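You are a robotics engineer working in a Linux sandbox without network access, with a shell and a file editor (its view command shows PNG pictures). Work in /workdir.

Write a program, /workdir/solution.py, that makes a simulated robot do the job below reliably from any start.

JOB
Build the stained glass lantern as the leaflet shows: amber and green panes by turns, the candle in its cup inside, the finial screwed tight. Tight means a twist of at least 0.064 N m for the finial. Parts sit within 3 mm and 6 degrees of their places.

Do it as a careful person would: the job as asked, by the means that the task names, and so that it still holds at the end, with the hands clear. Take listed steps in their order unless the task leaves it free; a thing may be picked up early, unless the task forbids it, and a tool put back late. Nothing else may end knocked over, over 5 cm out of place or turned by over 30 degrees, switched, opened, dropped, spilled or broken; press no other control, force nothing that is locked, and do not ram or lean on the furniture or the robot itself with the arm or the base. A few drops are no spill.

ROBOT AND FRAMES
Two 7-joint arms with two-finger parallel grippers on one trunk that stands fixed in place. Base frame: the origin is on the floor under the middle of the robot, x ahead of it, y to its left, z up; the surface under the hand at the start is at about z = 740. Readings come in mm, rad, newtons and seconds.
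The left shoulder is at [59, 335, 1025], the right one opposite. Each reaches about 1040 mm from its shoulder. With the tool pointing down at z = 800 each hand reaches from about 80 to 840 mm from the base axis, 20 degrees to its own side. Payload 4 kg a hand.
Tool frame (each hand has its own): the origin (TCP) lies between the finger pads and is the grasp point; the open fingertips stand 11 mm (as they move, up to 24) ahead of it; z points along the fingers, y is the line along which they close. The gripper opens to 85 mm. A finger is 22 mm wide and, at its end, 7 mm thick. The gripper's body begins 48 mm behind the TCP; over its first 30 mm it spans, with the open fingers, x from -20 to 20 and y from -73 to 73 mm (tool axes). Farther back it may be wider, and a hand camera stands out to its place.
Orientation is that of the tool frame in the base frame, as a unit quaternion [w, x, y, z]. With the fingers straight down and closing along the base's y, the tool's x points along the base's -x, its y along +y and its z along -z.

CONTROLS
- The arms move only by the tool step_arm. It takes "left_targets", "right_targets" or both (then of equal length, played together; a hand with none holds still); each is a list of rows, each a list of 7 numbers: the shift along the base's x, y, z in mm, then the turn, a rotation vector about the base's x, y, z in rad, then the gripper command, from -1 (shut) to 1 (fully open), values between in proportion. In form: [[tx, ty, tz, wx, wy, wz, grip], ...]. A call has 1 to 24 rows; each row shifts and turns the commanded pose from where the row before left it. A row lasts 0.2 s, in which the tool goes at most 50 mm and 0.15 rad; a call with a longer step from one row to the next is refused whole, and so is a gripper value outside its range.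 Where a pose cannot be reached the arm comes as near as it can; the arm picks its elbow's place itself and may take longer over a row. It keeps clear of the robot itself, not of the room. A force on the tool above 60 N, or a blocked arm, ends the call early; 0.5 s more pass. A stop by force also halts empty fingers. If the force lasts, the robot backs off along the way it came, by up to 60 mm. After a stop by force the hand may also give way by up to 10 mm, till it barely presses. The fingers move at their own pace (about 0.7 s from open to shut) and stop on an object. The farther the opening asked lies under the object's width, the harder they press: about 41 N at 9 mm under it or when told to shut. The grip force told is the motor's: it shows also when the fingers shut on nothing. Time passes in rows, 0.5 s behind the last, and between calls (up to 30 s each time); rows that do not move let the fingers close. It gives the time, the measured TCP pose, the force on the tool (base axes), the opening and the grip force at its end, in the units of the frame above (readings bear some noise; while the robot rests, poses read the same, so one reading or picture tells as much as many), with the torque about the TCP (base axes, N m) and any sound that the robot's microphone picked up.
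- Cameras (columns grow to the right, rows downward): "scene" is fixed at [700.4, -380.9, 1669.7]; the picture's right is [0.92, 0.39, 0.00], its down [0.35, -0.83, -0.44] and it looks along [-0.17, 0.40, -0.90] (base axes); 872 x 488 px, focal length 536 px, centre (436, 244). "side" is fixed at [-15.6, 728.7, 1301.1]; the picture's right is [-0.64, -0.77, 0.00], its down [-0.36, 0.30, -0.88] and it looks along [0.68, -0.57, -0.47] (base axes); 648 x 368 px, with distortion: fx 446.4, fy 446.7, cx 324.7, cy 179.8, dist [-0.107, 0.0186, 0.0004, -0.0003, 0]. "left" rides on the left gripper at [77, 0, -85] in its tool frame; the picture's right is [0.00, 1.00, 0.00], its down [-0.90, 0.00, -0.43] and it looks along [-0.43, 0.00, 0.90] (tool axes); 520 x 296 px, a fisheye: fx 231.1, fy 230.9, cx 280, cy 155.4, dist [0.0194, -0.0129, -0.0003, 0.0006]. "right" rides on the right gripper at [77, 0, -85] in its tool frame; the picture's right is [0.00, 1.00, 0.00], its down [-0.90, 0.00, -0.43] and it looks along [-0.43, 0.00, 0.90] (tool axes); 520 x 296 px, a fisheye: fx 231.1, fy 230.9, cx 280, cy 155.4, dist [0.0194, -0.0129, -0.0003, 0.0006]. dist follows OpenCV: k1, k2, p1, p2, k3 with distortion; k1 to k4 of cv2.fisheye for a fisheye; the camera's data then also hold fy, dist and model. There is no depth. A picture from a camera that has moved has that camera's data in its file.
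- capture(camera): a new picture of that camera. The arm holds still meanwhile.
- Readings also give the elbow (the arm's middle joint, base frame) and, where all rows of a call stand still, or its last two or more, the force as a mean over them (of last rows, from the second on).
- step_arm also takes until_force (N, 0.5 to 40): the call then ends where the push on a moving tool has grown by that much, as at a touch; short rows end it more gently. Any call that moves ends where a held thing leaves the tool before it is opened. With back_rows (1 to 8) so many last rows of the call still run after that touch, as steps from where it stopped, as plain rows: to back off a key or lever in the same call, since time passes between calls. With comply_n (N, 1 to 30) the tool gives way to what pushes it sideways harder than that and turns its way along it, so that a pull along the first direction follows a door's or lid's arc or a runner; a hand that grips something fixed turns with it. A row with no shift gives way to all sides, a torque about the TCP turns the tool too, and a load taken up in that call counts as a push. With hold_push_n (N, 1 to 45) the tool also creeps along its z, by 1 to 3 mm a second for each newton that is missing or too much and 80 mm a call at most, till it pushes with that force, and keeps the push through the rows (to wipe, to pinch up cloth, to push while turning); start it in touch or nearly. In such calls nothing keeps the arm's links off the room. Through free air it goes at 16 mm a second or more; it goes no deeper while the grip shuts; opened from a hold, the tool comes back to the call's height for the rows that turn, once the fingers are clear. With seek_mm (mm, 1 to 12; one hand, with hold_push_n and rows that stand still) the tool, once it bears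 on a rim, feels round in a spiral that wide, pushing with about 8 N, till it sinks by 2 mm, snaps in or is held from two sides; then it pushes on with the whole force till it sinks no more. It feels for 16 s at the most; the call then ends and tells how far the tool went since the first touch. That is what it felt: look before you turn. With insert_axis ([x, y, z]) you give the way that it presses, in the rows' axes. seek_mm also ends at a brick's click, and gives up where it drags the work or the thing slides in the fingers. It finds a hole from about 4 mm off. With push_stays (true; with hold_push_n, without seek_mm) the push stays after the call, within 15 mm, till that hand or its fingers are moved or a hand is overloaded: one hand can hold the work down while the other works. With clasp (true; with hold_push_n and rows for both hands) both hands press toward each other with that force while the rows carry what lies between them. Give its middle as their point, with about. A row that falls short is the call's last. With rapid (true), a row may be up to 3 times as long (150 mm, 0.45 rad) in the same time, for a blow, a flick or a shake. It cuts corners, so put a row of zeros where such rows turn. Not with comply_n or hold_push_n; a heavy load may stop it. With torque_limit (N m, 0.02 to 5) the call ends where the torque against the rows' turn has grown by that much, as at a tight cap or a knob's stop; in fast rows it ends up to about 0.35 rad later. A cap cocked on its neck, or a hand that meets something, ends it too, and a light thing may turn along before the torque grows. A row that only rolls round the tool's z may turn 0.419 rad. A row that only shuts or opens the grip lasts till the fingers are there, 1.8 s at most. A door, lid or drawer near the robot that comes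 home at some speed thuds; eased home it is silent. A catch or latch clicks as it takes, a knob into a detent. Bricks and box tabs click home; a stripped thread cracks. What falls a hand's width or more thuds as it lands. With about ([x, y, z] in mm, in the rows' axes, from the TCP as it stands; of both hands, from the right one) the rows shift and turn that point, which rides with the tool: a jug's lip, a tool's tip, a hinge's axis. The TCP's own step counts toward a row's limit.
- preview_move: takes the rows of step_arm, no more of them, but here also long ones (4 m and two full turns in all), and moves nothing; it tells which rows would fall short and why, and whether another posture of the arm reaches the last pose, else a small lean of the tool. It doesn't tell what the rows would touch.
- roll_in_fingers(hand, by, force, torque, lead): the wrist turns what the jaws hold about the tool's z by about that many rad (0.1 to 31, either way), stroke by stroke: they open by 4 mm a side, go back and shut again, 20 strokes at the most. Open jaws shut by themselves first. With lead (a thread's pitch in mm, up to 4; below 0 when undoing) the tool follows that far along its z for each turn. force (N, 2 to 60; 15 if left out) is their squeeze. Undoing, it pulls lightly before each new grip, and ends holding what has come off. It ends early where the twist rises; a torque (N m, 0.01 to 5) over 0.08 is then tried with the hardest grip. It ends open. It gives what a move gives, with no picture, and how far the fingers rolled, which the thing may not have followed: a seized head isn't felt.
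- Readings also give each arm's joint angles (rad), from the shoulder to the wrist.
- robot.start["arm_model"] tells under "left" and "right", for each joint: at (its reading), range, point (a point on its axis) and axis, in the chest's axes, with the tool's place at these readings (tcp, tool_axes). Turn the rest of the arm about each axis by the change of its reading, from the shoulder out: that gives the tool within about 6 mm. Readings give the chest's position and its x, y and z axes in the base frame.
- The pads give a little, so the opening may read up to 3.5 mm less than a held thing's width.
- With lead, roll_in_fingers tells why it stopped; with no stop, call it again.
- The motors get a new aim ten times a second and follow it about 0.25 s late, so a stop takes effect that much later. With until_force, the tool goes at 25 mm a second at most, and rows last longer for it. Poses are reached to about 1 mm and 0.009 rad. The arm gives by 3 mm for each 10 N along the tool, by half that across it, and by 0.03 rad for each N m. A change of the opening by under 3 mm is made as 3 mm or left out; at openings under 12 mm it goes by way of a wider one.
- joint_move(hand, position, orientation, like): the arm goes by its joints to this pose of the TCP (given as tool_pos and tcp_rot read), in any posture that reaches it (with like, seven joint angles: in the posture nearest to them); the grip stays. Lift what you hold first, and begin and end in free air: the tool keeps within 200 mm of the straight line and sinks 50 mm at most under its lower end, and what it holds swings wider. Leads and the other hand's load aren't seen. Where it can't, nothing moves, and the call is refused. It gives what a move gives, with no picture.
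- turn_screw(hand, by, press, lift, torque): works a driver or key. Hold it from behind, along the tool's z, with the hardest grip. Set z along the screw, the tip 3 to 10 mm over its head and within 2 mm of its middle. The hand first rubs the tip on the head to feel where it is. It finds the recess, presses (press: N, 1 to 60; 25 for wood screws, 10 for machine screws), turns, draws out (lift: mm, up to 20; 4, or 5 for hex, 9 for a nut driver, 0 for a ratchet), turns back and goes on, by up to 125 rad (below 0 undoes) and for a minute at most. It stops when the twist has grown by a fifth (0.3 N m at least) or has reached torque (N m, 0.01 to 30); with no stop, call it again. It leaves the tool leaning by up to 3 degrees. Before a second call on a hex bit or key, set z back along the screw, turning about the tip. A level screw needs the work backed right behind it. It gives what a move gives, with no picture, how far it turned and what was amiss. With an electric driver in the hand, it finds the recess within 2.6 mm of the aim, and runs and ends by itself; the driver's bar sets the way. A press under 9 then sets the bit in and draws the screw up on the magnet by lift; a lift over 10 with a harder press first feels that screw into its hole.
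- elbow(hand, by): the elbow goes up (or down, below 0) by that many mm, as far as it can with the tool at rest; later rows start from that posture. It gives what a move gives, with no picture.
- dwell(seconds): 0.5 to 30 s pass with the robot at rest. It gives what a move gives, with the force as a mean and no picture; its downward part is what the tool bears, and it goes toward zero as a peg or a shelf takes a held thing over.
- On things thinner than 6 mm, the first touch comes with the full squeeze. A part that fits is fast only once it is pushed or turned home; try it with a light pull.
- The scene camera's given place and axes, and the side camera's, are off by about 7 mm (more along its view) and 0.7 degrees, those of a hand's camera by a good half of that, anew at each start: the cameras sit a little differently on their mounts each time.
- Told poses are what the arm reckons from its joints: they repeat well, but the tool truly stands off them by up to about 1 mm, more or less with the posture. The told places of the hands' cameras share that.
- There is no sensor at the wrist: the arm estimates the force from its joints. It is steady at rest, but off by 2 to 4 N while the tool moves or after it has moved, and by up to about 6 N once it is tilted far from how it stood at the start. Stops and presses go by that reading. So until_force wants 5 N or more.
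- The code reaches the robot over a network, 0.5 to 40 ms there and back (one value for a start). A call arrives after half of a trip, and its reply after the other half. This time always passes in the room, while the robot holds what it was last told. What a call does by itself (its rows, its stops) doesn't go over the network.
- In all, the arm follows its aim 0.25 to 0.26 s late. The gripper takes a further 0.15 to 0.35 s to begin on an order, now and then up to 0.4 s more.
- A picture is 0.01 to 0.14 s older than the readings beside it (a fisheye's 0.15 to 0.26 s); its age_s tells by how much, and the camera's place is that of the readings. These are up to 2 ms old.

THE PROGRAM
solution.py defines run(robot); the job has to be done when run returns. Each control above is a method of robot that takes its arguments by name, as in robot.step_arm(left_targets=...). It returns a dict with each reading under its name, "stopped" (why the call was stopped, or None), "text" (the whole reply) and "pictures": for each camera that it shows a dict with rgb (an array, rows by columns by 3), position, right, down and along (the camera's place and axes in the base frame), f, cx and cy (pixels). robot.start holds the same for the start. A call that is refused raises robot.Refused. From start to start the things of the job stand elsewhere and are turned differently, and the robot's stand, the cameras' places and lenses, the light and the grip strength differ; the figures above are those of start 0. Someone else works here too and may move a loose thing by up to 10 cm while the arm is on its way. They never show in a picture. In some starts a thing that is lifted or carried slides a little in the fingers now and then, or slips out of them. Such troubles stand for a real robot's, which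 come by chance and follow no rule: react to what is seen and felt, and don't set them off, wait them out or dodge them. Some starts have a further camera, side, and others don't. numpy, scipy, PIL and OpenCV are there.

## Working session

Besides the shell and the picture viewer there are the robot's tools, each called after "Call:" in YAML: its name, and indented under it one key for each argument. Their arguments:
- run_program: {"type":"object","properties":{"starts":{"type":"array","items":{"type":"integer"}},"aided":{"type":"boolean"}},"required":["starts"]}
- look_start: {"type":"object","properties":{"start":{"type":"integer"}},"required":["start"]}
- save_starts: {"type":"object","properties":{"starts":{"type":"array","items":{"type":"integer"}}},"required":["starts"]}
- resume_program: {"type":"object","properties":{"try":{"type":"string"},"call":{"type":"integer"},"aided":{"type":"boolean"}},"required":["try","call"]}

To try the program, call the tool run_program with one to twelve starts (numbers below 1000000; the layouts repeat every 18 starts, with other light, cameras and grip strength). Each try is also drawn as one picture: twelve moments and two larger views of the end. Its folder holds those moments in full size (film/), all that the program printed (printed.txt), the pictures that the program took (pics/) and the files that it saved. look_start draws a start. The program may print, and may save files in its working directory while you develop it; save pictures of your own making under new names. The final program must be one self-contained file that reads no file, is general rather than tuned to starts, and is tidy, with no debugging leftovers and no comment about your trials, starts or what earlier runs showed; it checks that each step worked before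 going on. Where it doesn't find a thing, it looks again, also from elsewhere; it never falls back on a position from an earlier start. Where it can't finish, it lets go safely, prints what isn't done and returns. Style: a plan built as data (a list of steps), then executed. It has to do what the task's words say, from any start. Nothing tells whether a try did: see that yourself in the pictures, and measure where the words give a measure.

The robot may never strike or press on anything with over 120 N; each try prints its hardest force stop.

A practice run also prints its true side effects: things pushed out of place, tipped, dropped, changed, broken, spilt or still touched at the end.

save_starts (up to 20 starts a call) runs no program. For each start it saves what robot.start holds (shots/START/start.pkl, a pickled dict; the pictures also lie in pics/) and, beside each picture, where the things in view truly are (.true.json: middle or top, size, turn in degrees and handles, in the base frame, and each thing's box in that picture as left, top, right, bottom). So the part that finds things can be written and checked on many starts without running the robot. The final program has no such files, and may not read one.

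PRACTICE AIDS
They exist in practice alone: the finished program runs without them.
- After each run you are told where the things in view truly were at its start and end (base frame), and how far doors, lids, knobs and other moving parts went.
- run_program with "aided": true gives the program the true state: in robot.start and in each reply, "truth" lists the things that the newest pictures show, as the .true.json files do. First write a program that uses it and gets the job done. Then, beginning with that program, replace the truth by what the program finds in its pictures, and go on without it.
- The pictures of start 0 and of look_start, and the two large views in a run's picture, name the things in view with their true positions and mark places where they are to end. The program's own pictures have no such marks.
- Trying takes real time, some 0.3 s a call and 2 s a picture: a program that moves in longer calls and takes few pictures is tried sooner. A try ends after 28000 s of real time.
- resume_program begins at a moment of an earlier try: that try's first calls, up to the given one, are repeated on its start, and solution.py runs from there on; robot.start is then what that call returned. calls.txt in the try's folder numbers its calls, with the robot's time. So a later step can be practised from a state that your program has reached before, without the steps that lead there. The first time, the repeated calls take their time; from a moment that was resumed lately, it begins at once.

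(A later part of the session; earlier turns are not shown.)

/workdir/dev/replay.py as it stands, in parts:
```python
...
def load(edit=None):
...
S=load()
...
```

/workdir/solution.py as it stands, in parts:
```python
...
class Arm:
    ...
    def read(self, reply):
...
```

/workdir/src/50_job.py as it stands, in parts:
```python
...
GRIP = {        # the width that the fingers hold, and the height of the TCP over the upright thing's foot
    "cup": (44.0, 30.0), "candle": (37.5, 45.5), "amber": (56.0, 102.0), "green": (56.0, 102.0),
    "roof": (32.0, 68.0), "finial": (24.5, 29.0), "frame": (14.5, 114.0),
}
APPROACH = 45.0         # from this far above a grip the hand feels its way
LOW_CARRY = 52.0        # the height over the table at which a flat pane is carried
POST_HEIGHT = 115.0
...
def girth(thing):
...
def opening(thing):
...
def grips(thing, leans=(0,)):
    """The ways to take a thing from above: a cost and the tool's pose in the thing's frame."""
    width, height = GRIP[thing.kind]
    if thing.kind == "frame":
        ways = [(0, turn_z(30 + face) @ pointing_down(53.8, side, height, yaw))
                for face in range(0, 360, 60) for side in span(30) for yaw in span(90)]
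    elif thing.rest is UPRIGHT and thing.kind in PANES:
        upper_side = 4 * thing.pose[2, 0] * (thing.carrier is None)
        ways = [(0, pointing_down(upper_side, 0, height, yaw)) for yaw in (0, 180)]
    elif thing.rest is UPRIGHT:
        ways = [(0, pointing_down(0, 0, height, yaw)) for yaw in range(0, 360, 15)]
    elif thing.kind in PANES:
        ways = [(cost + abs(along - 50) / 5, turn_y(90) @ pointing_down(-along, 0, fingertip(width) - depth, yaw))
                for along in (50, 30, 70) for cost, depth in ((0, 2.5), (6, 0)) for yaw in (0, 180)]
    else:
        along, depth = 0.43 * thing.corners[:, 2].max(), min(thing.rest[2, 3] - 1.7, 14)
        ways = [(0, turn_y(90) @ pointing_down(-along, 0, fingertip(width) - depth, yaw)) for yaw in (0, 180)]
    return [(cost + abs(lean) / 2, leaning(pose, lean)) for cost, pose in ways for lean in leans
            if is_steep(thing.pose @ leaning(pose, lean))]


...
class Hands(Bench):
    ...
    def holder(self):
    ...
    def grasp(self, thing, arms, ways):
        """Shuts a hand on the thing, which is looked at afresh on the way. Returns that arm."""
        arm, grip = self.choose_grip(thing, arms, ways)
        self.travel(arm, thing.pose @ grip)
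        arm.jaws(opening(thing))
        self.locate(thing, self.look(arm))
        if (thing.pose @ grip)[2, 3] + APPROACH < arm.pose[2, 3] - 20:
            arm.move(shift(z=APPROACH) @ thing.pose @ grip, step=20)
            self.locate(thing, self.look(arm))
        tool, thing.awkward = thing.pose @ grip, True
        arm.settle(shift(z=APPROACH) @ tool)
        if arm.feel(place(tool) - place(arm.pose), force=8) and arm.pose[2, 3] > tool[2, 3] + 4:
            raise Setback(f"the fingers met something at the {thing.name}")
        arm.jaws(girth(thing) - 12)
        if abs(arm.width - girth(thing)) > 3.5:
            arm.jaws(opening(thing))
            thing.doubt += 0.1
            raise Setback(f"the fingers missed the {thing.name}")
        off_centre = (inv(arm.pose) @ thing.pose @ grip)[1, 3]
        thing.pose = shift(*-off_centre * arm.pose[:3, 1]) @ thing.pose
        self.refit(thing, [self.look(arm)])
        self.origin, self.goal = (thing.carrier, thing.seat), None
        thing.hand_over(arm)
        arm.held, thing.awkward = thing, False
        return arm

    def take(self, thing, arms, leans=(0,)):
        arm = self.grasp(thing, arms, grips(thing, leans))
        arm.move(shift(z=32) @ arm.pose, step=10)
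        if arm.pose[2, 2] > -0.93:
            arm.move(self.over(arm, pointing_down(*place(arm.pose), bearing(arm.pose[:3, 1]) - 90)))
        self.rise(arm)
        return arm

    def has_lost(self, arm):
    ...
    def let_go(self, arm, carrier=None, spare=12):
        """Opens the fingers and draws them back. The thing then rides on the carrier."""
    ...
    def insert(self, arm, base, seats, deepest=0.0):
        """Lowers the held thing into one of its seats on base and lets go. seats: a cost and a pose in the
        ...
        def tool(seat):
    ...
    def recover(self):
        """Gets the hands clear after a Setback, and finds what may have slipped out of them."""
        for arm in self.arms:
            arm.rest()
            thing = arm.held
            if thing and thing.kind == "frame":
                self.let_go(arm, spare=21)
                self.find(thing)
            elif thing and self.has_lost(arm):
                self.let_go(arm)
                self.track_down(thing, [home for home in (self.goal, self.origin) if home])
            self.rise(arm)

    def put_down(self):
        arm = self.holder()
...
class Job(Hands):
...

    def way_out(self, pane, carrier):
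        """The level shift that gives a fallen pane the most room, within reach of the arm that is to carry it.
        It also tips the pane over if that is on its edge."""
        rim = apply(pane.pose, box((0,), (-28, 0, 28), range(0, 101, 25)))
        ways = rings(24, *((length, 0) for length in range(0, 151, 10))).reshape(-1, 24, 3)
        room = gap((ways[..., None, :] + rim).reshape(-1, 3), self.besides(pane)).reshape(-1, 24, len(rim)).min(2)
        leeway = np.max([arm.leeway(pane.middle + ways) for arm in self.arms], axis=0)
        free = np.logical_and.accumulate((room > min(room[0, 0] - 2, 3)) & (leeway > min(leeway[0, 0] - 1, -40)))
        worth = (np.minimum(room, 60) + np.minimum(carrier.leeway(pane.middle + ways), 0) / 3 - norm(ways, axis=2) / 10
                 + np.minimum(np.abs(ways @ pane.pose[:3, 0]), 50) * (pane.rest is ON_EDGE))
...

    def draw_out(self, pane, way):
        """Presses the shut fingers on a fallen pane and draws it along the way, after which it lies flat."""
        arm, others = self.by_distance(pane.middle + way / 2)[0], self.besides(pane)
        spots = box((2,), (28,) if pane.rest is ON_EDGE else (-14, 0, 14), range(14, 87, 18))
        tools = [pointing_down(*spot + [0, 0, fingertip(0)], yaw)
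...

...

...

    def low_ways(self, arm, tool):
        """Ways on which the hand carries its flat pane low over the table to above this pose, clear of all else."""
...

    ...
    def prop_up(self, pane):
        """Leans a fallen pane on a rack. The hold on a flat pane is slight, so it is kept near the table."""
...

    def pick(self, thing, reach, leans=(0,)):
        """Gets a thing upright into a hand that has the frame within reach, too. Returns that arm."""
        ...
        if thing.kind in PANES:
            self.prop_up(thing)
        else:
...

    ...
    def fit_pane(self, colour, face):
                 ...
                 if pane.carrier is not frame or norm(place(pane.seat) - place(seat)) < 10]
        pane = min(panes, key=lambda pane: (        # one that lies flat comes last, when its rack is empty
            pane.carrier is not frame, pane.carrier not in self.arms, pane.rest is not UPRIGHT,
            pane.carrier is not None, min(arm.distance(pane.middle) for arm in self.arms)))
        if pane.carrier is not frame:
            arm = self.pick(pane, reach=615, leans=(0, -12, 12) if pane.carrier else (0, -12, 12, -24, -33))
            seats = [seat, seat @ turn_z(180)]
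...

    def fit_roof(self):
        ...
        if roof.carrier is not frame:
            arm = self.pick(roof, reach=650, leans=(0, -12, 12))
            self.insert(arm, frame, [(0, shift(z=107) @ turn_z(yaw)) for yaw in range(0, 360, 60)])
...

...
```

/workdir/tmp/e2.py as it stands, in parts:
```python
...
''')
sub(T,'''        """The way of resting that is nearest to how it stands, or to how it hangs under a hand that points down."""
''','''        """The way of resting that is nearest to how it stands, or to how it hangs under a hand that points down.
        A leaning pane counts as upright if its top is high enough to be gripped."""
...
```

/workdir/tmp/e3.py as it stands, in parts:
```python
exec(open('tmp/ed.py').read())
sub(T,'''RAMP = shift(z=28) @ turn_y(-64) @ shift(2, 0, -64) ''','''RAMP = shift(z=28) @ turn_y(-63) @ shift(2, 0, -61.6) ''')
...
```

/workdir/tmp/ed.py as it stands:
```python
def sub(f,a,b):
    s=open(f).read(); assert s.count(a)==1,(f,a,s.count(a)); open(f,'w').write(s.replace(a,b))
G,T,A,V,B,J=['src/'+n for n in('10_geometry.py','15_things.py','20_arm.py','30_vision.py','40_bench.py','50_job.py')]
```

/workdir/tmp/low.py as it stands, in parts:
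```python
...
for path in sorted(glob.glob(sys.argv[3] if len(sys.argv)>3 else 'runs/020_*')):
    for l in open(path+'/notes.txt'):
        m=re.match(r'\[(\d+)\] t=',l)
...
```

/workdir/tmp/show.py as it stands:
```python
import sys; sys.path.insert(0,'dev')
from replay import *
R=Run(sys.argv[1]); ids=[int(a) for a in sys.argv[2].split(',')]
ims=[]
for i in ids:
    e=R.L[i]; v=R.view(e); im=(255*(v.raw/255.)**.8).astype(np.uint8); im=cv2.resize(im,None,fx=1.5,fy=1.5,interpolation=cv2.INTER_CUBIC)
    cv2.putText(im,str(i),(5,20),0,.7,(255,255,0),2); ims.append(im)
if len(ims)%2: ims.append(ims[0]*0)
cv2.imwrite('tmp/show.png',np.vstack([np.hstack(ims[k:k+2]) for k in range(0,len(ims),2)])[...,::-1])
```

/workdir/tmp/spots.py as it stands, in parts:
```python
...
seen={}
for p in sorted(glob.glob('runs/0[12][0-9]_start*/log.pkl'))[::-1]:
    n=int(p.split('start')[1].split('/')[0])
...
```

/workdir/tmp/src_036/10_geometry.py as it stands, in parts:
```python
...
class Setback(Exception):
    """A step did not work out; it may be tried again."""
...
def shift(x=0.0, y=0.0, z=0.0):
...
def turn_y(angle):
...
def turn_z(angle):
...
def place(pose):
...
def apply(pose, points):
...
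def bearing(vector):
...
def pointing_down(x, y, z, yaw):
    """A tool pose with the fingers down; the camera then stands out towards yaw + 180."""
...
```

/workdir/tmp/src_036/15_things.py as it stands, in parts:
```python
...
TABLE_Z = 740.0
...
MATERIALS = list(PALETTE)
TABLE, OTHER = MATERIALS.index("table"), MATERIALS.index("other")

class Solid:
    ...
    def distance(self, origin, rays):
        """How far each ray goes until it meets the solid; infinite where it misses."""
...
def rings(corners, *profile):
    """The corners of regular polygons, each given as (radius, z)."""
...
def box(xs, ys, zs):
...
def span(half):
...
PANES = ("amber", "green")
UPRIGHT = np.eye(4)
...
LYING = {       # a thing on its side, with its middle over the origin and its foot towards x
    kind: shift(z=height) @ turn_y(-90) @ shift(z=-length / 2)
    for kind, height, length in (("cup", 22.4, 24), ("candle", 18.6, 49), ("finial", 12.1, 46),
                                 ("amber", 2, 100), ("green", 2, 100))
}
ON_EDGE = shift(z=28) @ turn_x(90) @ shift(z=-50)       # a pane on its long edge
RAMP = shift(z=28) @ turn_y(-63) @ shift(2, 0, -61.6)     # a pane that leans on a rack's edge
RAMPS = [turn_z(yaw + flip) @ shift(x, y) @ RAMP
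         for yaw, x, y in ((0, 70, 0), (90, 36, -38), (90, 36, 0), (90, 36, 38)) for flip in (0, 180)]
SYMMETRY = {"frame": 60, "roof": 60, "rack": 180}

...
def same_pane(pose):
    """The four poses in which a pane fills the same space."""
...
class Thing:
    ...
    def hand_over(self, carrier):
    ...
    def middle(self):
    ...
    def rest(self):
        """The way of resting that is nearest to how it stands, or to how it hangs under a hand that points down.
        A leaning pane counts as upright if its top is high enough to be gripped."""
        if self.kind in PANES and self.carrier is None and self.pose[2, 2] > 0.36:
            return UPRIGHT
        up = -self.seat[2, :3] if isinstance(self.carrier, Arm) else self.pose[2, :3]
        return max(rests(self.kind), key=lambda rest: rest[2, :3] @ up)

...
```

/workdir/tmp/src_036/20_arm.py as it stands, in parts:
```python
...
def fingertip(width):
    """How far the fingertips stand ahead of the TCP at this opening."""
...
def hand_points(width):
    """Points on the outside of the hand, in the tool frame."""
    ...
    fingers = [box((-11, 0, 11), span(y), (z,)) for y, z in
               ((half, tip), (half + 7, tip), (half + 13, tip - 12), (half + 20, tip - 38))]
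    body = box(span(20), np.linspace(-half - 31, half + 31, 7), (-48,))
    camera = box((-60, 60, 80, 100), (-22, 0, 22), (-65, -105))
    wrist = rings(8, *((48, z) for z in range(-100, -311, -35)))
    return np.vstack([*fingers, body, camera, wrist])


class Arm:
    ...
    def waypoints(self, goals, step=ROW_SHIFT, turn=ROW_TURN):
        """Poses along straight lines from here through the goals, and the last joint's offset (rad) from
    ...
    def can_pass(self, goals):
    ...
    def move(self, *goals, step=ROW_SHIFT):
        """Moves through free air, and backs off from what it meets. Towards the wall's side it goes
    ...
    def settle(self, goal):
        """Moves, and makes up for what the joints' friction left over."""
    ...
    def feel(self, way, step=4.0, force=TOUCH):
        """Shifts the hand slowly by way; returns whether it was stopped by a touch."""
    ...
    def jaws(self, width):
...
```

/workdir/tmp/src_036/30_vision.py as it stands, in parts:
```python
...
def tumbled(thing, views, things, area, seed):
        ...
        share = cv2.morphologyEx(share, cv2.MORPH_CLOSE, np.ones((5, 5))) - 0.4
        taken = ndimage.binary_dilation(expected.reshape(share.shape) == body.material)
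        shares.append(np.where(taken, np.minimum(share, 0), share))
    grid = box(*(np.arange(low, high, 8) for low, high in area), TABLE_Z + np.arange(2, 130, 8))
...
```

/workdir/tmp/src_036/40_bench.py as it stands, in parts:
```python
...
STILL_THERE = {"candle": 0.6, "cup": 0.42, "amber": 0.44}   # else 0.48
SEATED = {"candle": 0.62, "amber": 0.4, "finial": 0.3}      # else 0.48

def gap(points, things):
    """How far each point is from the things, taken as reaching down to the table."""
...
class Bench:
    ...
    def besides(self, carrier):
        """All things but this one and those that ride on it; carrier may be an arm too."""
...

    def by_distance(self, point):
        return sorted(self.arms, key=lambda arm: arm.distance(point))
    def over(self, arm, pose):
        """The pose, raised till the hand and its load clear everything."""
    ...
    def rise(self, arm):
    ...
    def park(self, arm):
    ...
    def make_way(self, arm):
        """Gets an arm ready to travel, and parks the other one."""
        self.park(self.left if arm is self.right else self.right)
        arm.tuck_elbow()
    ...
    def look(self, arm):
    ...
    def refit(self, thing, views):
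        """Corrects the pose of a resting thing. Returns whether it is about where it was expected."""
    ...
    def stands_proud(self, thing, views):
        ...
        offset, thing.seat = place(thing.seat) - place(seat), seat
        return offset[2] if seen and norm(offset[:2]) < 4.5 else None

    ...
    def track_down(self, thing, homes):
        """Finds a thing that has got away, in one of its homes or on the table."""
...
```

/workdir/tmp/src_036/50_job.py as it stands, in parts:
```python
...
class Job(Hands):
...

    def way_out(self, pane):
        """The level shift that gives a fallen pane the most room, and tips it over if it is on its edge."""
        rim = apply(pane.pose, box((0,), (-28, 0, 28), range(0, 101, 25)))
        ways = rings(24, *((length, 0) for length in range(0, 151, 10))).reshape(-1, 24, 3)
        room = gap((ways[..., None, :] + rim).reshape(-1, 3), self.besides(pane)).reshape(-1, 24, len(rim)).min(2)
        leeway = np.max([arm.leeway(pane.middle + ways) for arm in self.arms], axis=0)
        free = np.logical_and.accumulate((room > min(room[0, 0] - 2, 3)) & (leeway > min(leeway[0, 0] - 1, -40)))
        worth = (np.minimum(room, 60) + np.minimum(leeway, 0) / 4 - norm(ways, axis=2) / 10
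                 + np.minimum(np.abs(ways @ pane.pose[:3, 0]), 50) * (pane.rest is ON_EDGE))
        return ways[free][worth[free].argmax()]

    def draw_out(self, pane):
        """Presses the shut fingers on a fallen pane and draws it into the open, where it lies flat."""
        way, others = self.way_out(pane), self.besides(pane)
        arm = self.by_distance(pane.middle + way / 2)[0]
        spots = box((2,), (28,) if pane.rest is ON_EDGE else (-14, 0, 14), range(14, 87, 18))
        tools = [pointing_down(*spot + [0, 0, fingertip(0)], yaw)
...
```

View /workdir/tmp/show.png

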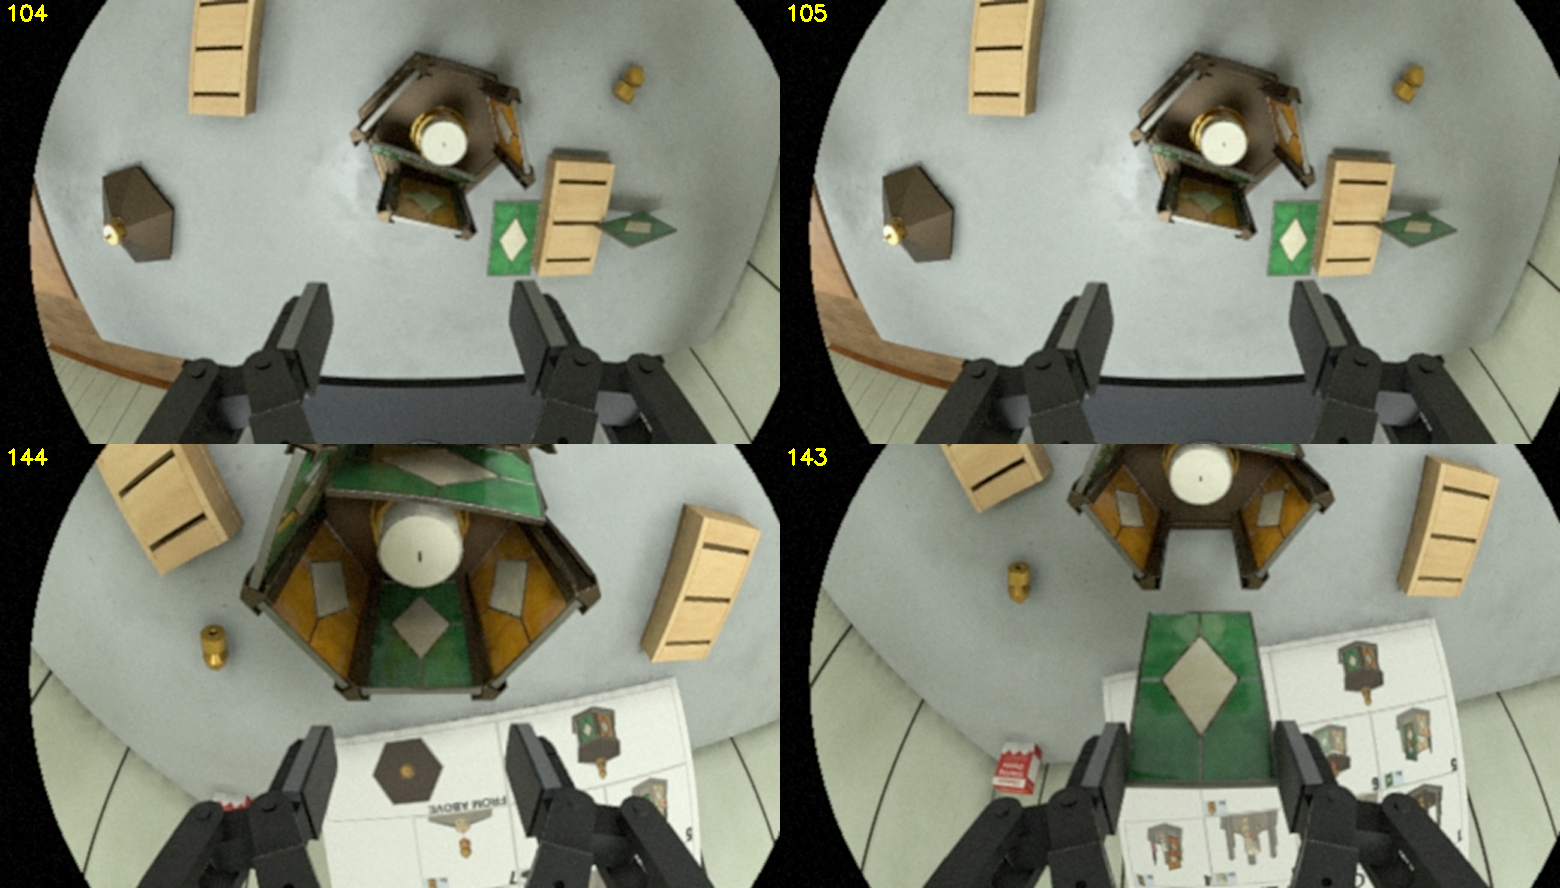

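```bash
cd /workdir; python - <<'E'
import glob,re,pickle,numpy as np,collections
sc=collections.defaultdict(list)
seen=set()
for d in sorted(glob.glob('runs/*')):
    try: txt=open(d+'/notes.txt').read(); sol=open(d+'/solution.py').read()
    except: continue
    if 'DROP' in sol or 'LAID' in sol: continue
    lines=txt.split('\n')
    for l in lines:
        m=re.match(r'\s+fit (\w+) in_seat OK \[(.*?)\] moved \[(.*?)\] err \[(.*?)\]',l)
        if m and int(d[5:8])>=25: sc[m[1]].append((max(map(float,m[2].split(','))),float(m[3].split(',')[2])))
    step=''
    for i,l in enumerate(lines):
        if l.startswith('== fit') or l.startswith('== screw'): step=l
        if l.startswith('SETBACK') and 'slip' in l and 'pane' in step:
            prev=[x for x in lines[:i] if x.startswith('[')][-1]
            nxt=[x for x in lines[i:] if x.startswith('[')][0]
            k=int(nxt[1:nxt.index(']')]); L=pickle.load(open(d+'/log.pkl','rb'))
            col=step.split()[2]
            odd=[(t['centre'],t['tilt']) for t in (L[k]['truth'] or []) if t['name']==col+' pane' and (t['centre'][2] not in (798,804))]
            print(d[5:],step[12:20],prev.split()[4][:14],'dt',int(float(nxt.split()[1][2:])-float(prev.split()[1][2:])),odd if L[k]['truth'] else 'n/a')
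for k,v in sc.items():
    v=np.array(v); print(k,len(v),np.percentile(v[:,0],[0,1,5,50]),np.percentile(v[:,1],[0,1,50,99,100]))
E
```

```text
020_start42 green 1  grasp<take<pic dt 6 []
020_start47 green 5  grasp<take<pic dt 9 [([682.0, -54.0, 742.0], 90)]
024_start78 green 5  grasp<take<pic dt 7 [([721.0, -47.0, 768.0], 90)]
024_start81 amber 0  grasp<take<pic dt 6 []
024_start94 amber 0  grasp<take<pic dt 5 []
024_start94 green 5  grasp<take<pic dt 6 []
029_start1028 green 1  grasp<take<pic dt 6 []
029_start1042 amber 4  grasp<take<pic dt 15 [([471.0, -253.0, 742.0], 90)]
029_start1042 amber 4  grasp<take<tur dt 12 [([405.0, -150.0, 742.0], 90)]
029_start1042 green 1  grasp<take<pic dt 6 []
029_start94 amber 0  grasp<take<pic dt 5 []
029_start94 green 3  grasp<take<pic dt 6 []
029_start94 green 5  grasp<take<pic dt 5 [([569.0, -85.0, 803.0], 15)]
030_start1003 green 3  grasp<take<pic dt 7 [([468.0, -56.0, 768.0], 90)]
030_start1029 amber 0  grasp<take<pic dt 5 []
030_start1050 amber 2  grasp<take<pic dt 11 [([462.0, -94.0, 742.0], 90)]
032_start1050 amber 0  grasp<take<pic dt 6 []
032_start2002 green 3  grasp<take<pic dt 5 []
cup 33 [0.62  0.62  0.638 0.85 ] [-4.5   -3.892  0.7    4.056  4.6  ]
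candle 32 [0.77   0.7855 0.831  0.92  ] [-2.3   -2.207  0.25   1.607  1.7  ]
amber 94 [0.52   0.5479 0.5665 0.74  ] [-2.    -0.605  1.3    2.9    2.9  ]
green 89 [0.65  0.65  0.714 0.85 ] [-3.    -2.736  0.     1.636  1.9  ]
roof 29 [0.78   0.7996 0.858  0.93  ] [-1.    -0.944  0.     1.116  1.2  ]
finial 54 [0.35 0.35 0.37 0.51] [-3.8   -3.376  2.2    4.041  4.2  ]
```

```bash
cd /workdir; n=$(grep -n "SETBACK the left hand did not get" runs/038_start1003/notes.txt | head -1 | cut -d: -f1); sed -n "$((n-7)),$((n+50))p" runs/038_start1003/notes.txt | cut -c1-250 | grep -v "fit " | awk '!s[substr($0,1,12) substr($0,21,40)]++' | head -40
```

```text
SETBACK the amber pane was not seen where it was expected
== recover t 355.9
== put_down t 361.4
== fit_pane amber 2 t 361.4
[55] t=365 call=294 left grasp<prop_up<pick<fit_pane w=72.1 [661.5, 53.7, 904.1]
SETBACK the left hand did not get to its goal (out of reach)
== fit_pane amber 2 t 368.9
[56] t=372 call=303 left grasp<prop_up<pick<fit_pane w=72.1 [661.1, 52.9, 903.3]
== fit_pane amber 2 t 375.7
[57] t=379 call=312 left grasp<prop_up<pick<fit_pane w=72.1 [661.5, 52.6, 904.4]
== fit_pane amber 2 t 382.2
[58] t=386 call=321 left grasp<prop_up<pick<fit_pane w=72.1 [651.4, 73.3, 906.4]
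[59] t=388 call=324 left grasp<prop_up<pick<fit_pane w=72.1 [651.4, 75.0, 806.5]
[60] t=394 call=329 left grasp<prop_up<pick<fit_pane w=56.0 [651.3, 74.5, 761.7]
   lower short 2.0
[61] t=407 call=338 left views_of<find<prop_up<pick w=75.9 [716.7, 295.1, 904.8]
   >> step_arm 409.1 move<travel<look_from<look_at ['left hand out of reach, approached as far as the arm can: row 2 (row 2: joint 4 at its end (1 is at the shoulder); short by 5.0 mm and 0.122 rad)']
== fit_pane amber 2 t 411.3
   elbow left 412.1 [463.9, 422.0, 1097.9]
[62] t=418 call=349 left grasp<take<take<pick w=72.1 [702.7, 204.5, 904.5]
[63] t=420 call=352 left grasp<take<take<pick w=72.1 [700.4, 204.3, 840.1]
[64] t=427 call=359 left grasp<take<take<pick w=56.0 [701.4, 202.6, 796.0]
[65] t=435 call=365 left look_at_load<insert<insert<fit_pane w=56.0 [515.2, 0.1, 980.5]
   >> step_arm 437.1 move<settle<insert<insert ['left hand out of reach, approached as far as the arm can: row 1 (row 1: joint 6 at its end (1 is at the shoulder); short by 8.0 mm and 0.052 rad)']
[66] t=449 call=374 left views_of<confirm<fit_pane w=64.0 [528.2, -2.2, 909.6]
== fit_pane amber 4 t 448.8
   elbow left 450.5 [398.9, 157.1, 1204.1]
[67] t=456 call=381 left grasp<prop_up<pick<fit_pane w=72.1 [725.2, 314.0, 903.7]
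```

```bash
cd /workdir; n=$(grep -n "SETBACK the left hand did not get" runs/038_start1003/notes.txt | head -1 | cut -d: -f1); sed -n "$((n-5)),$((n+6))p" runs/038_start1003/notes.txt | cut -c1-250; sed -n 290,304p runs/038_start1003/calls.txt | cut -c1-260; python tmp/show.py runs/038_start1003 54,55
```

```text
== recover t 355.9
== put_down t 361.4
== fit_pane amber 2 t 361.4
[55] t=365 call=294 left grasp<prop_up<pick<fit_pane w=72.1 [661.5, 53.7, 904.1]
   fit amber on_table OK [0.79] moved [0.2, -1.6, -0.0] err [0.5, 0.1, 0.0] tilt 90/90.0
SETBACK the left hand did not get to its goal (out of reach)
== recover t 367.0
SETBACK the left hand did not get to its goal (out of reach)
== fit_pane amber 2 t 368.9
[56] t=372 call=303 left grasp<prop_up<pick<fit_pane w=72.1 [661.1, 52.9, 903.3]
   fit amber on_table OK [0.76] moved [0.1, -0.0, -0.0] err [0.5, 0.0, 0.0] tilt 90/90.0
SETBACK the left hand did not get to its goal (out of reach)
290 361.8 s preview_move
291 364.0 s step_arm
292 364.7 s step_arm
293 365.4 s step_arm
294 365.4 s capture
295 367.0 s step_arm
296 367.8 s step_arm
297 368.9 s step_arm
298 369.2 s preview_move
299 369.9 s step_arm
300 370.8 s step_arm
301 371.5 s step_arm
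302 372.2 s step_arm
303 372.2 s capture
304 373.8 s step_arm
```

View /workdir/tmp/show.png

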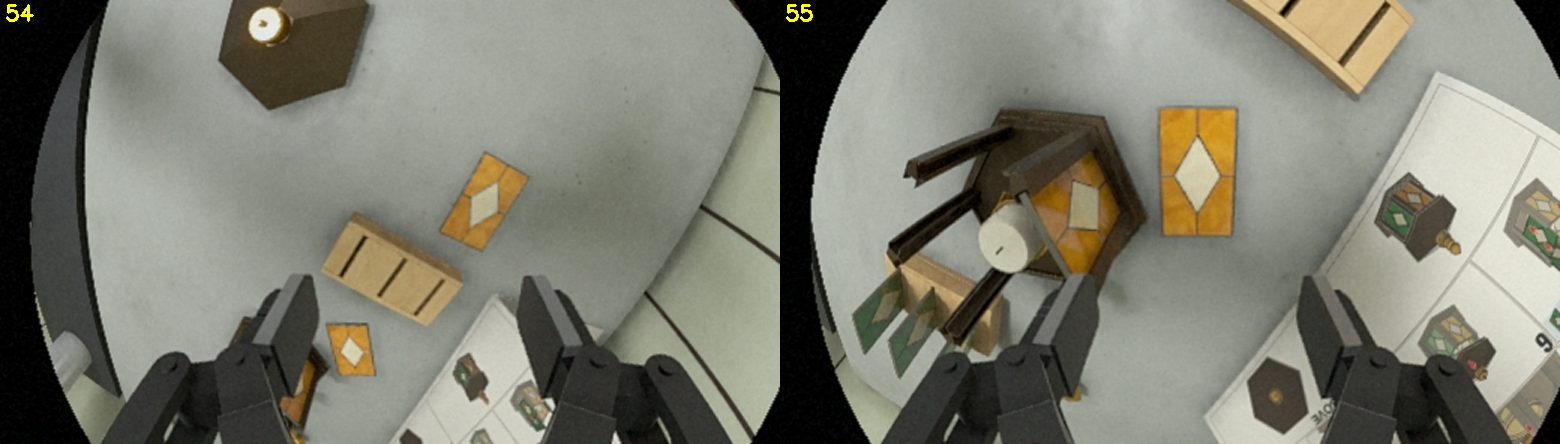

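```bash
cd /workdir; cat > solution.py <<'E'
def run(robot):
    s=robot.start
    print({k:s[k] for k in s if k.startswith('left')}, s['text'][-400:])
    r=robot.step_arm(left_targets=[[0,0,0,0,0,0,0.7]]*3)
    print({k:r[k] for k in r if k.startswith('left')})
E
```

```text
(no output)
```

Call:
resume_program:
  try: "038_start1003"
  call: 295

```text
start 1003: the program ran to its end; ended at 368 s after 1 calls; force stops 0; side effects: ln amber is still touched; picture: runs/039_start1003/film.png
truly, at the start (base frame, mm): lantern frame middle [619.0, 18.0, 797.0], turned -36.0 degrees; candle cup middle [478.0, 190.0, 752.0], turned 25.0 degrees; lantern candle middle [424.0, 31.0, 761.0], turned 81.0 degrees; amber pane middle [619.0, 212.0, 798.0], turned -100.0 degrees; amber pane middle [667.0, 204.0, 798.0], turned -100.0 degrees; amber pane middle [714.0, 196.0, 798.0], turned -100.0 degrees; green pane middle [421.0, -170.0, 798.0], turned -89.0 degrees; green pane middle [469.0, -170.0, 798.0], turned -89.0 degrees; green pane middle [517.0, -169.0, 798.0], turned -89.0 degrees; lantern roof middle [475.0, 405.0, 778.0], turned 156.0 degrees; finial middle [628.0, -222.0, 752.0], turned 148.0 degrees; pane rack middle [468.0, -170.0, 754.0], turned -89.0 degrees; pane rack middle [665.0, 204.0, 754.0], turned -100.0 degrees
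truly, at the end (base frame, mm): lantern frame middle [561.0, -14.0, 797.0], turned -45.0 degrees; candle cup middle [562.0, -14.0, 786.0], turned 139.0 degrees; lantern candle middle [562.0, -14.0, 799.0], turned -165.0 degrees; amber pane middle [725.0, 313.0, 742.0], turned 176.0 degrees; amber pane middle [601.0, 25.0, 804.0], turned 135.0 degrees; amber pane middle [661.0, 53.0, 742.0], turned 25.0 degrees; green pane middle [421.0, -170.0, 798.0], turned -89.0 degrees; green pane middle [469.0, -170.0, 798.0], turned -89.0 degrees; green pane middle [517.0, -169.0, 798.0], turned -89.0 degrees; lantern roof middle [475.0, 405.0, 778.0], turned 156.0 degrees; finial middle [628.0, -222.0, 752.0], turned 148.0 degrees; pane rack middle [665.0, 204.0, 754.0], turned -100.0 degrees; lantern leaflet middle [885.0, 7.0, 873.0], turned -90.0 degrees; pane rack middle [468.0, -170.0, 754.0], turned -89.0 degrees
{'left_tool_pos': [662.9, 52.2, 821.4], 'left_tcp_rot': [0.0, 0.54, 0.841, -0.015], 'left_wrist_force': [-4.2, 1.9, 21.3], 'left_wrist_torque': [-0.63, 0.86, -0.09], 'left_grip_width': 73.8, 'left_finger_force': 7.7, 'left_joint angles': [0.66, 1.124, 0.733, 0.85, -0.695, 1.365, -2.114], 'left_elbow': [365.0, 102.0, 1203.1], "left joints allow a turn about the tool's z of": [5.76, -1.047]} right_wrist_force: [0.1, -0.3, 0.1]
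right_wrist_torque: [0.04, 0.04, -0.12]
right_grip_width: 85.0
right_finger_force: 0.1
right_joint angles: [-0.18, 0.197, -0.113, 1.763, 0.021, 1.185, 1.632]
right_elbow: [139.1, -350.1, 1437.9]
left joints allow a turn about the tool's z of: [5.76, -1.047]
chest position: [-0.4, 0.0, 1024.7]
chest axes: [[1.0, 0.0, 0.0005], [0.0, 1.0, 0.0], [-0.0005, 0.0, 1.0]]
{'left_tool_pos': [662.8, 52.2, 820.9], 'left_tcp_rot': [-0.001, 0.54, 0.842, -0.018], 'left_wrist_force': [-3.7, 1.3, 21.0], 'left_mean force': [-3.84, 1.26, 20.86], 'left_wrist_torque': [-0.52, 0.86, -0.02], 'left_grip_width': 73.8, 'left_finger_force': 7.8, 'left_joint angles': [0.656, 1.126, 0.73, 0.845, -0.696, 1.37, -2.114], 'left_elbow': [366.9, 103.0, 1202.0], "left joints allow a turn about the tool's z of": [5.76, -1.047]}
```

```bash
cd /workdir; cp -r src tmp/src_038; python - <<'E'
exec(open('tmp/ed.py').read())
sub(A,'''((half, tip), (half + 7, tip), (half + 13, tip - 12), (half + 20, tip - 38))]
    body = box(span(20), np.linspace(-half - 31, half + 31, 7), (-48,))
''','''((half, tip), (half + 7, tip), (half + 13, tip - 12), (half + 24, tip - 36))]
    body = [box((-20, 0, 20), np.linspace(-y, y, 7), (z,)) for y, z in ((half + 34, tip - 46), (70, -62))]
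''')
sub(A,"np.vstack([*fingers, body, camera, wrist])","np.vstack([*fingers, *body, camera, wrist])")
s=open(T).read()
a=s.index('RAMP = shift'); b=s.index('SYMMETRY = ')
open(T,'w').write(s[:a]+s[b:])
sub(T,'''        """The way of resting that is nearest to how it stands, or to how it hangs under a hand that points down.
        A leaning pane counts as upright if its top is high enough to be gripped."""
        if self.kind in PANES and self.carrier is None and self.pose[2, 2] > 0.36:
            return UPRIGHT
''','''        """The way of resting that is nearest to how it stands, or to how it hangs under a hand that points down."""
''')
sub(B,'SEATED = {"candle": 0.62, "amber": 0.4, "finial": 0.3}      # else 0.48','SEATED = {"candle": 0.62, "amber": 0.42, "green": 0.55, "finial": 0.3}      # else 0.48')
sub(B,'return offset[2] if seen and norm(offset[:2]) < 4.5 else None','return offset[2] if seen and norm(offset[:2]) < 4.5 and offset[2] > -7.5 else None')
sub(J,'LOW_CARRY = 52.0        # the height over the table at which a flat pane is carried',
'''LOW_CARRY = 40.0        # the height over the table at which a flat pane is carried
MEETING = np.array([400, 30, TABLE_Z])      # the best place for a pane to change hands''')
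sub(J,'''        upper_side = 4 * thing.pose[2, 0] * (thing.carrier is None)
        ways = [(0, pointing_down(upper_side, 0, height, yaw)) for yaw in (0, 180)]
''','''        ways = [(0, pointing_down(0, 0, height, yaw)) for yaw in (0, 180)]
''')
sub(J,'''        ways = [(cost + abs(along - 50) / 5, turn_y(90) @ pointing_down(-along, 0, fingertip(width) - depth, yaw))
                for along in (50, 30, 70) for cost, depth in ((0, 2.5), (6, 0)) for yaw in (0, 180)]
''','''        ways = [(cost + along / 4, turn_y(90) @ pointing_down(-50, 0, fingertip(width) - depth, yaw) @ shift(along))
                for along in (0, 20) for cost, depth in ((0, 2.5), (6, 0)) for yaw in (0, 180)]
''')
sub(J,'''        tool, thing.awkward = thing.pose @ grip, True
        arm.settle(shift(z=APPROACH) @ tool)
        if arm.feel(place(tool) - place(arm.pose), force=8) and arm.pose[2, 3] > tool[2, 3] + 4:
            raise Setback(f"the fingers met something at the {thing.name}")
        arm.jaws(girth(thing) - 12)
        if abs(arm.width - girth(thing)) > 3.5:
            arm.jaws(opening(thing))
            thing.doubt += 0.1
            raise Setback(f"the fingers missed the {thing.name}")
        off_centre = (inv(arm.pose) @ thing.pose @ grip)[1, 3]
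        thing.pose = shift(*-off_centre * arm.pose[:3, 1]) @ thing.pose
        self.refit(thing, [self.look(arm)])
        self.origin, self.goal = (thing.carrier, thing.seat), None
        thing.hand_over(arm)
        arm.held, thing.awkward = thing, False
        return arm

    def take(self, thing, arms, leans=(0,)):
        arm = self.grasp(thing, arms, grips(thing, leans))
        arm.move(shift(z=32) @ arm.pose, step=10)
        if arm.pose[2, 2] > -0.93:
            arm.move(self.over(arm, pointing_down(*place(arm.pose), bearing(arm.pose[:3, 1]) - 90)))
        self.rise(arm)
        return arm
''','''        self.pinch(arm, thing, thing.pose @ grip)
        off_centre = (inv(arm.pose) @ thing.pose @ grip)[1, 3]
        thing.pose = shift(*-off_centre * arm.pose[:3, 1]) @ thing.pose
        self.refit(thing, [self.look(arm)])
        self.origin, self.goal = (thing.carrier, thing.seat), None
        thing.hand_over(arm)
        arm.held = thing
        return arm

    def pinch(self, arm, thing, tool):
        """Lowers the open hand to this pose and shuts it on the thing."""
        thing.awkward = True
        arm.settle(shift(z=APPROACH) @ tool)
        if arm.feel(place(tool) - place(arm.pose), force=8) and arm.pose[2, 3] > tool[2, 3] + 4:
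            raise Setback(f"the fingers met something at the {thing.name}")
        arm.jaws(girth(thing) - 12)
        if abs(arm.width - girth(thing)) > 3.5:
            arm.jaws(opening(thing))
            thing.doubt += 0.1
            raise Setback(f"the fingers missed the {thing.name}")
        thing.awkward = False

    def lift(self, arm):
        arm.move(shift(z=32) @ arm.pose, step=10)
        if arm.pose[2, 2] > -0.93:
            arm.move(self.over(arm, pointing_down(*place(arm.pose), bearing(arm.pose[:3, 1]) - 90)))
        self.rise(arm)

    def take(self, thing, arms, leans=(0,)):
        arm = self.grasp(thing, arms, grips(thing, leans))
        self.lift(arm)
        return arm
''')
sub(J,'''                self.track_down(thing, [home for home in (self.goal, self.origin) if home])
            self.rise(arm)
''','''                self.track_down(thing, [home for home in (self.goal, self.origin) if home])
            if not (arm.held and thing.kind in PANES and thing.rest is not UPRIGHT):
                self.rise(arm)
''')
s=open(J).read()
a=s.index('    def way_out(self, pane'); b=s.index('    def draw_out(self')
s=s[:a]+'''    def way_out(self, pane):
        """The level shift that gives a fallen pane the most room, and tips it over if it is on its edge.
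        A leaning pane is not drawn down its own slope, for the fingers would slip."""
        rim = apply(pane.pose, box((0,), (-28, 0, 28), range(0, 101, 25)))
        ways = rings(24, *((length, 0) for length in range(0, 151, 10))).reshape(-1, 24, 3)
        room = gap((ways[..., None, :] + rim).reshape(-1, 3), self.besides(pane)).reshape(-1, 24, len(rim)).min(2)
        leeway = np.max([arm.leeway(pane.middle + ways) for arm in self.arms], axis=0)
        free = np.logical_and.accumulate((room > min(room[0, 0] - 2, 3)) & (leeway > min(leeway[0, 0] - 1, -40)))
        across = ways @ pane.pose[:3, 0]
        worth = np.minimum(np.abs(across), 50) if pane.rest is ON_EDGE else -np.maximum(across, 0)
        worth += np.minimum(room, 60) + np.minimum(leeway, 0) / 4 - norm(ways, axis=2) / 10
        return ways[free][worth[free].argmax()]

'''+s[b:]
a=s.index('    def low_ways(self'); b=s.index('    def pick(self, thing, reach')
s=s[:a]+'''    def low_ways(self, arm, goal):
        """Ways on which the hand carries its flat pane low over the table to a goal, clear of all else."""
        pane, others = arm.held, self.besides(arm)
        load = np.vstack([hand_points(girth(pane)), apply(pane.seat, box((0,), span(28), range(0, 101, 25)))])
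        start = shift(z=max(TABLE_Z + LOW_CARRY - pane.middle[2], 0)) @ arm.pose
        end = shift(*goal[:2, 3], TABLE_Z + LOW_CARRY) @ turn_z(bearing(-goal[:3, 2])) @ LYING[pane.kind] @ inv(pane.seat)
        across = turn_z(bearing(place(end) - place(start)))[:3, 1]
        for detour, turned in itertools.product((0, 80, -80, 160, -160), (start, end)):
            via = shift(*(place(start) + place(end)) / 2 + detour * across - place(turned)) @ turned
            if 270 < via[0, 3] < max(start[0, 3], 660):
                poses = arm.waypoints([start, via, end], step=25, turn=0.3)[0][1:]
                if gap(np.vstack([apply(pose, load) for pose in poses]), others).min() > 2:
                    yield [start, via, end]

    def meeting(self, giver, taker):
        """The poses that take the giver's flat pane to a free place and tip it up, and the taker's grip there."""
        pane = giver.held
        pane.seat = min(same_pane(pane.seat), key=lambda seat: seat[0, 2] + seat[2, 0])     # the foot under the camera
        top = pointing_down(0, 0, GRIP[pane.kind][1], 180)
        spots = MEETING + box((-70, -35, 0, 35, 70), range(-160, 161, 40), (0,))
        spots = sorted(spots, key=lambda spot: 2 * norm(spot - MEETING) + norm(spot - pane.middle))
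        for spot, yaw in itertools.product(spots, (90, 70, 110)):
            pose = shift(*spot) @ turn_z(yaw * giver.sign) @ turn_y(-42) @ shift(z=-50)
            lowest = apply(pose, np.vstack([pane.corners, apply(inv(pane.seat), hand_points(85))]))[:, 2].min()
            pose = shift(z=TABLE_Z + 6 - lowest) @ pose
            give, take = pose @ inv(pane.seat), pose @ top
            if self.room(pane, [give, give @ shift(z=-40), take]) > 10:
                for way in itertools.islice(self.low_ways(giver, pose), 2):
                    if giver.can_pass([*way, give]) and taker.can_pass([self.over(taker, take), take]):
                        return [*way, give], top
        self.let_go(giver)
        pane.awkward = True
        raise Setback(f"there is no free place to pass the {pane.name} on")

    def pass_on(self, pane):
        """Gets a fallen pane upright: one hand takes it flat and tips it up, and the other takes it by its top.
        The hold on a flat pane is slight, so it is kept near the table."""
        if pane.carrier is None and (pane.awkward or pane.rest is ON_EDGE):
            self.draw_out(pane)
        if pane.rest is UPRIGHT:
            return
        giver = self.holder() or self.grasp(pane, self.by_distance(pane.middle), grips(pane, (0, -15, 15)))
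        taker, self.origin = self.other(giver), None
        self.park(taker)
        way, top = self.meeting(giver, taker)
        giver.move(*way, step=25)
        taker.move(self.over(taker, pane.pose @ top))
        taker.jaws(opening(pane))
        self.pinch(taker, pane, pane.pose @ top)
        giver.held, taker.held, pane.carrier, pane.seat = None, pane, taker, inv(top)
        giver.jaws(opening(pane))
        giver.move(giver.pose @ shift(z=-40), step=12)
        self.park(giver)
        self.lift(taker)

'''+s[b:]
open(J,'w').write(s)
sub(J,'''    def draw_out(self, pane, way):
        """Presses the shut fingers on a fallen pane and draws it along the way, after which it lies flat."""
        arm, others = self.by_distance(pane.middle + way / 2)[0], self.besides(pane)
''','''    def draw_out(self, pane):
        """Presses the shut fingers on a fallen pane and draws it into the open, where it lies flat."""
        way, others = self.way_out(pane), self.besides(pane)
        arm = self.by_distance(pane.middle + way / 2)[0]
''')
sub(J,"self.prop_up(thing)","self.pass_on(thing)")
sub(J,'''        pane = min(panes, key=lambda pane: (        # one that lies flat comes last, when its rack is empty
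            pane.carrier is not frame, pane.carrier not in self.arms, pane.rest is not UPRIGHT,
            pane.carrier is not None, min(arm.distance(pane.middle) for arm in self.arms)))
''','''        pane = min(panes, key=lambda pane: (        # one that has fallen comes last, when its rack is empty
            pane.carrier is not frame, pane.carrier not in self.arms, pane.awkward, pane.rest is not UPRIGHT,
            pane.carrier is not None, min(arm.distance(pane.middle) for arm in self.arms)))
''')
sub(J,"leans=(0, -12, 12) if pane.carrier else (0, -12, 12, -24, -33))","leans=(0, -12, 12))")
sub(B,'''    def by_distance(self, point):''','''    def other(self, arm):
        return self.left if arm is self.right else self.right

    def by_distance(self, point):''')
sub(B,"self.park(self.left if arm is self.right else self.right)","self.park(self.other(arm))")
sub(V,'''        taken = ndimage.binary_dilation(expected.reshape(share.shape) == body.material)
''','''        taken = ndimage.binary_dilation(np.isin(expected, [*thing.materials, BRASS]).reshape(share.shape))
''')
sub(T,'TABLE, OTHER = MATERIALS.index("table"), MATERIALS.index("other")','TABLE, BRASS, OTHER = map(MATERIALS.index, ("table", "brass", "other"))')
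E
cat tmp/tum.py | head -40; python - <<'E'
import sys; sys.path.insert(0,'dev')
from replay import *
p=S.turn_z(90)@S.turn_y(-42)@S.shift(z=-50)
top=S.pointing_down(0,0,102,180)
print(p,'\n',p@top)
E
```

```text
import sys; sys.path.insert(0,'dev')
from replay import *
import time
NAMES = {'frame': 'lantern frame', 'cup': 'candle cup', 'candle': 'lantern candle', 'roof': 'lantern roof', 'finial': 'finial', 'rack': 'pane rack', 'amber': 'amber pane', 'green': 'green pane'}
tiles=[]
for path in sorted(glob.glob('runs/021_*'))[int(sys.argv[1])::2]:
    R=Run(path); L=R.L; found=[]; prev=[]
    idx=[i for i,e in enumerate(L) if e['tag'].startswith('dropped')]
    for i in idx[::3]:
        E=L[i:i+3]; kind=E[0]['tag'].split()[1]; V=[R.view(e) for e in E]; T=[t for t in R.things(E[-1]) if t.middle[1]<1500]+found
        truth={tuple(t['centre']):t for e in E for t in e['truth'] if t['name']==NAMES[kind]}
        truth=[t for t in truth.values() if not any(o.kind==kind and S.norm(o.middle-t['centre'])<8 for o in T)]
        if not truth: print(path[-2:],kind,'not in view'); continue
        centre=S.place(E[0]['tool']); old=[t for e in L[i-1:i] for t in e['truth']]; truth=[t for t in truth if not any(S.norm(np.subtract(t['centre'],o['centre']))<5 and abs(o['tilt']-t['tilt'])<5 and o['tilt']>9 for o in prev)] or truth; tr=min(truth,key=lambda t:S.norm(t['centre']-centre)); prev+=[t for e in E for t in e['truth']]
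        t0=time.time(); t=S.Thing(kind,S.UPRIGHT); area=np.clip(centre[:2,None]+[-180,180],S.WORKSPACE[:,:1],S.WORKSPACE[:,1:])
        C=S.candidates(t,S.rests(kind),V,T+[t],area); q1,s1=best(t,C,S.on_table,V,T+[t]); t.seat=s1; e1=S.norm(t.middle-tr['centre'])
        starts=[S.tumbled(t,V,T,area,k) for k in range(3)]
        q2,s2=best(t,starts,S.anyhow,V,T+[t]); t.seat=s2
        tilt=np.degrees(np.arccos(t.pose[2,2]))
        print(path[-2:],i,kind,tr['centre'],tr['tilt'],'| rest q %.2f err %.0f'%(q1,e1),'| tumbled q %.2f err %.1f tilt %.0f'%(q2,S.norm(t.middle-tr['centre']),tilt),'%.0fs'%(time.time()-t0),flush=True)
        if q1>q2-0.05: t.seat=s1
        if max(q1,q2)>0.5: found.append(t)
        if q1<0.85 and kind!='cup':
            v=V[2]; c=v.project(np.array(tr['centre'])); x0=int(np.clip(c[0]-60,0,400)); y0=int(np.clip(c[1]-60,0,176))
            im=draw(v,T+[t],[t],scale=2,crop=(x0,y0,x0+120,y0+120)); cv2.putText(im,f'{path[-2:]} {i} {q2:.2f}',(3,14),0,.5,(255,255,0)); tiles.append(im)
pickle.dump(tiles,open(f'tmp/t{sys.argv[1]}.pkl','wb'))
[[  0.    -1.    -0.     0.  ]
 [  0.74   0.    -0.67  33.46]
 [  0.67   0.     0.74 -37.16]
 [  0.     0.     0.     1.  ]] 
 [[  0.     1.     0.    -0.  ]
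 [  0.74  -0.     0.67 -34.79]
 [  0.67  -0.    -0.74  38.64]
 [  0.     0.     0.     1.  ]]
```

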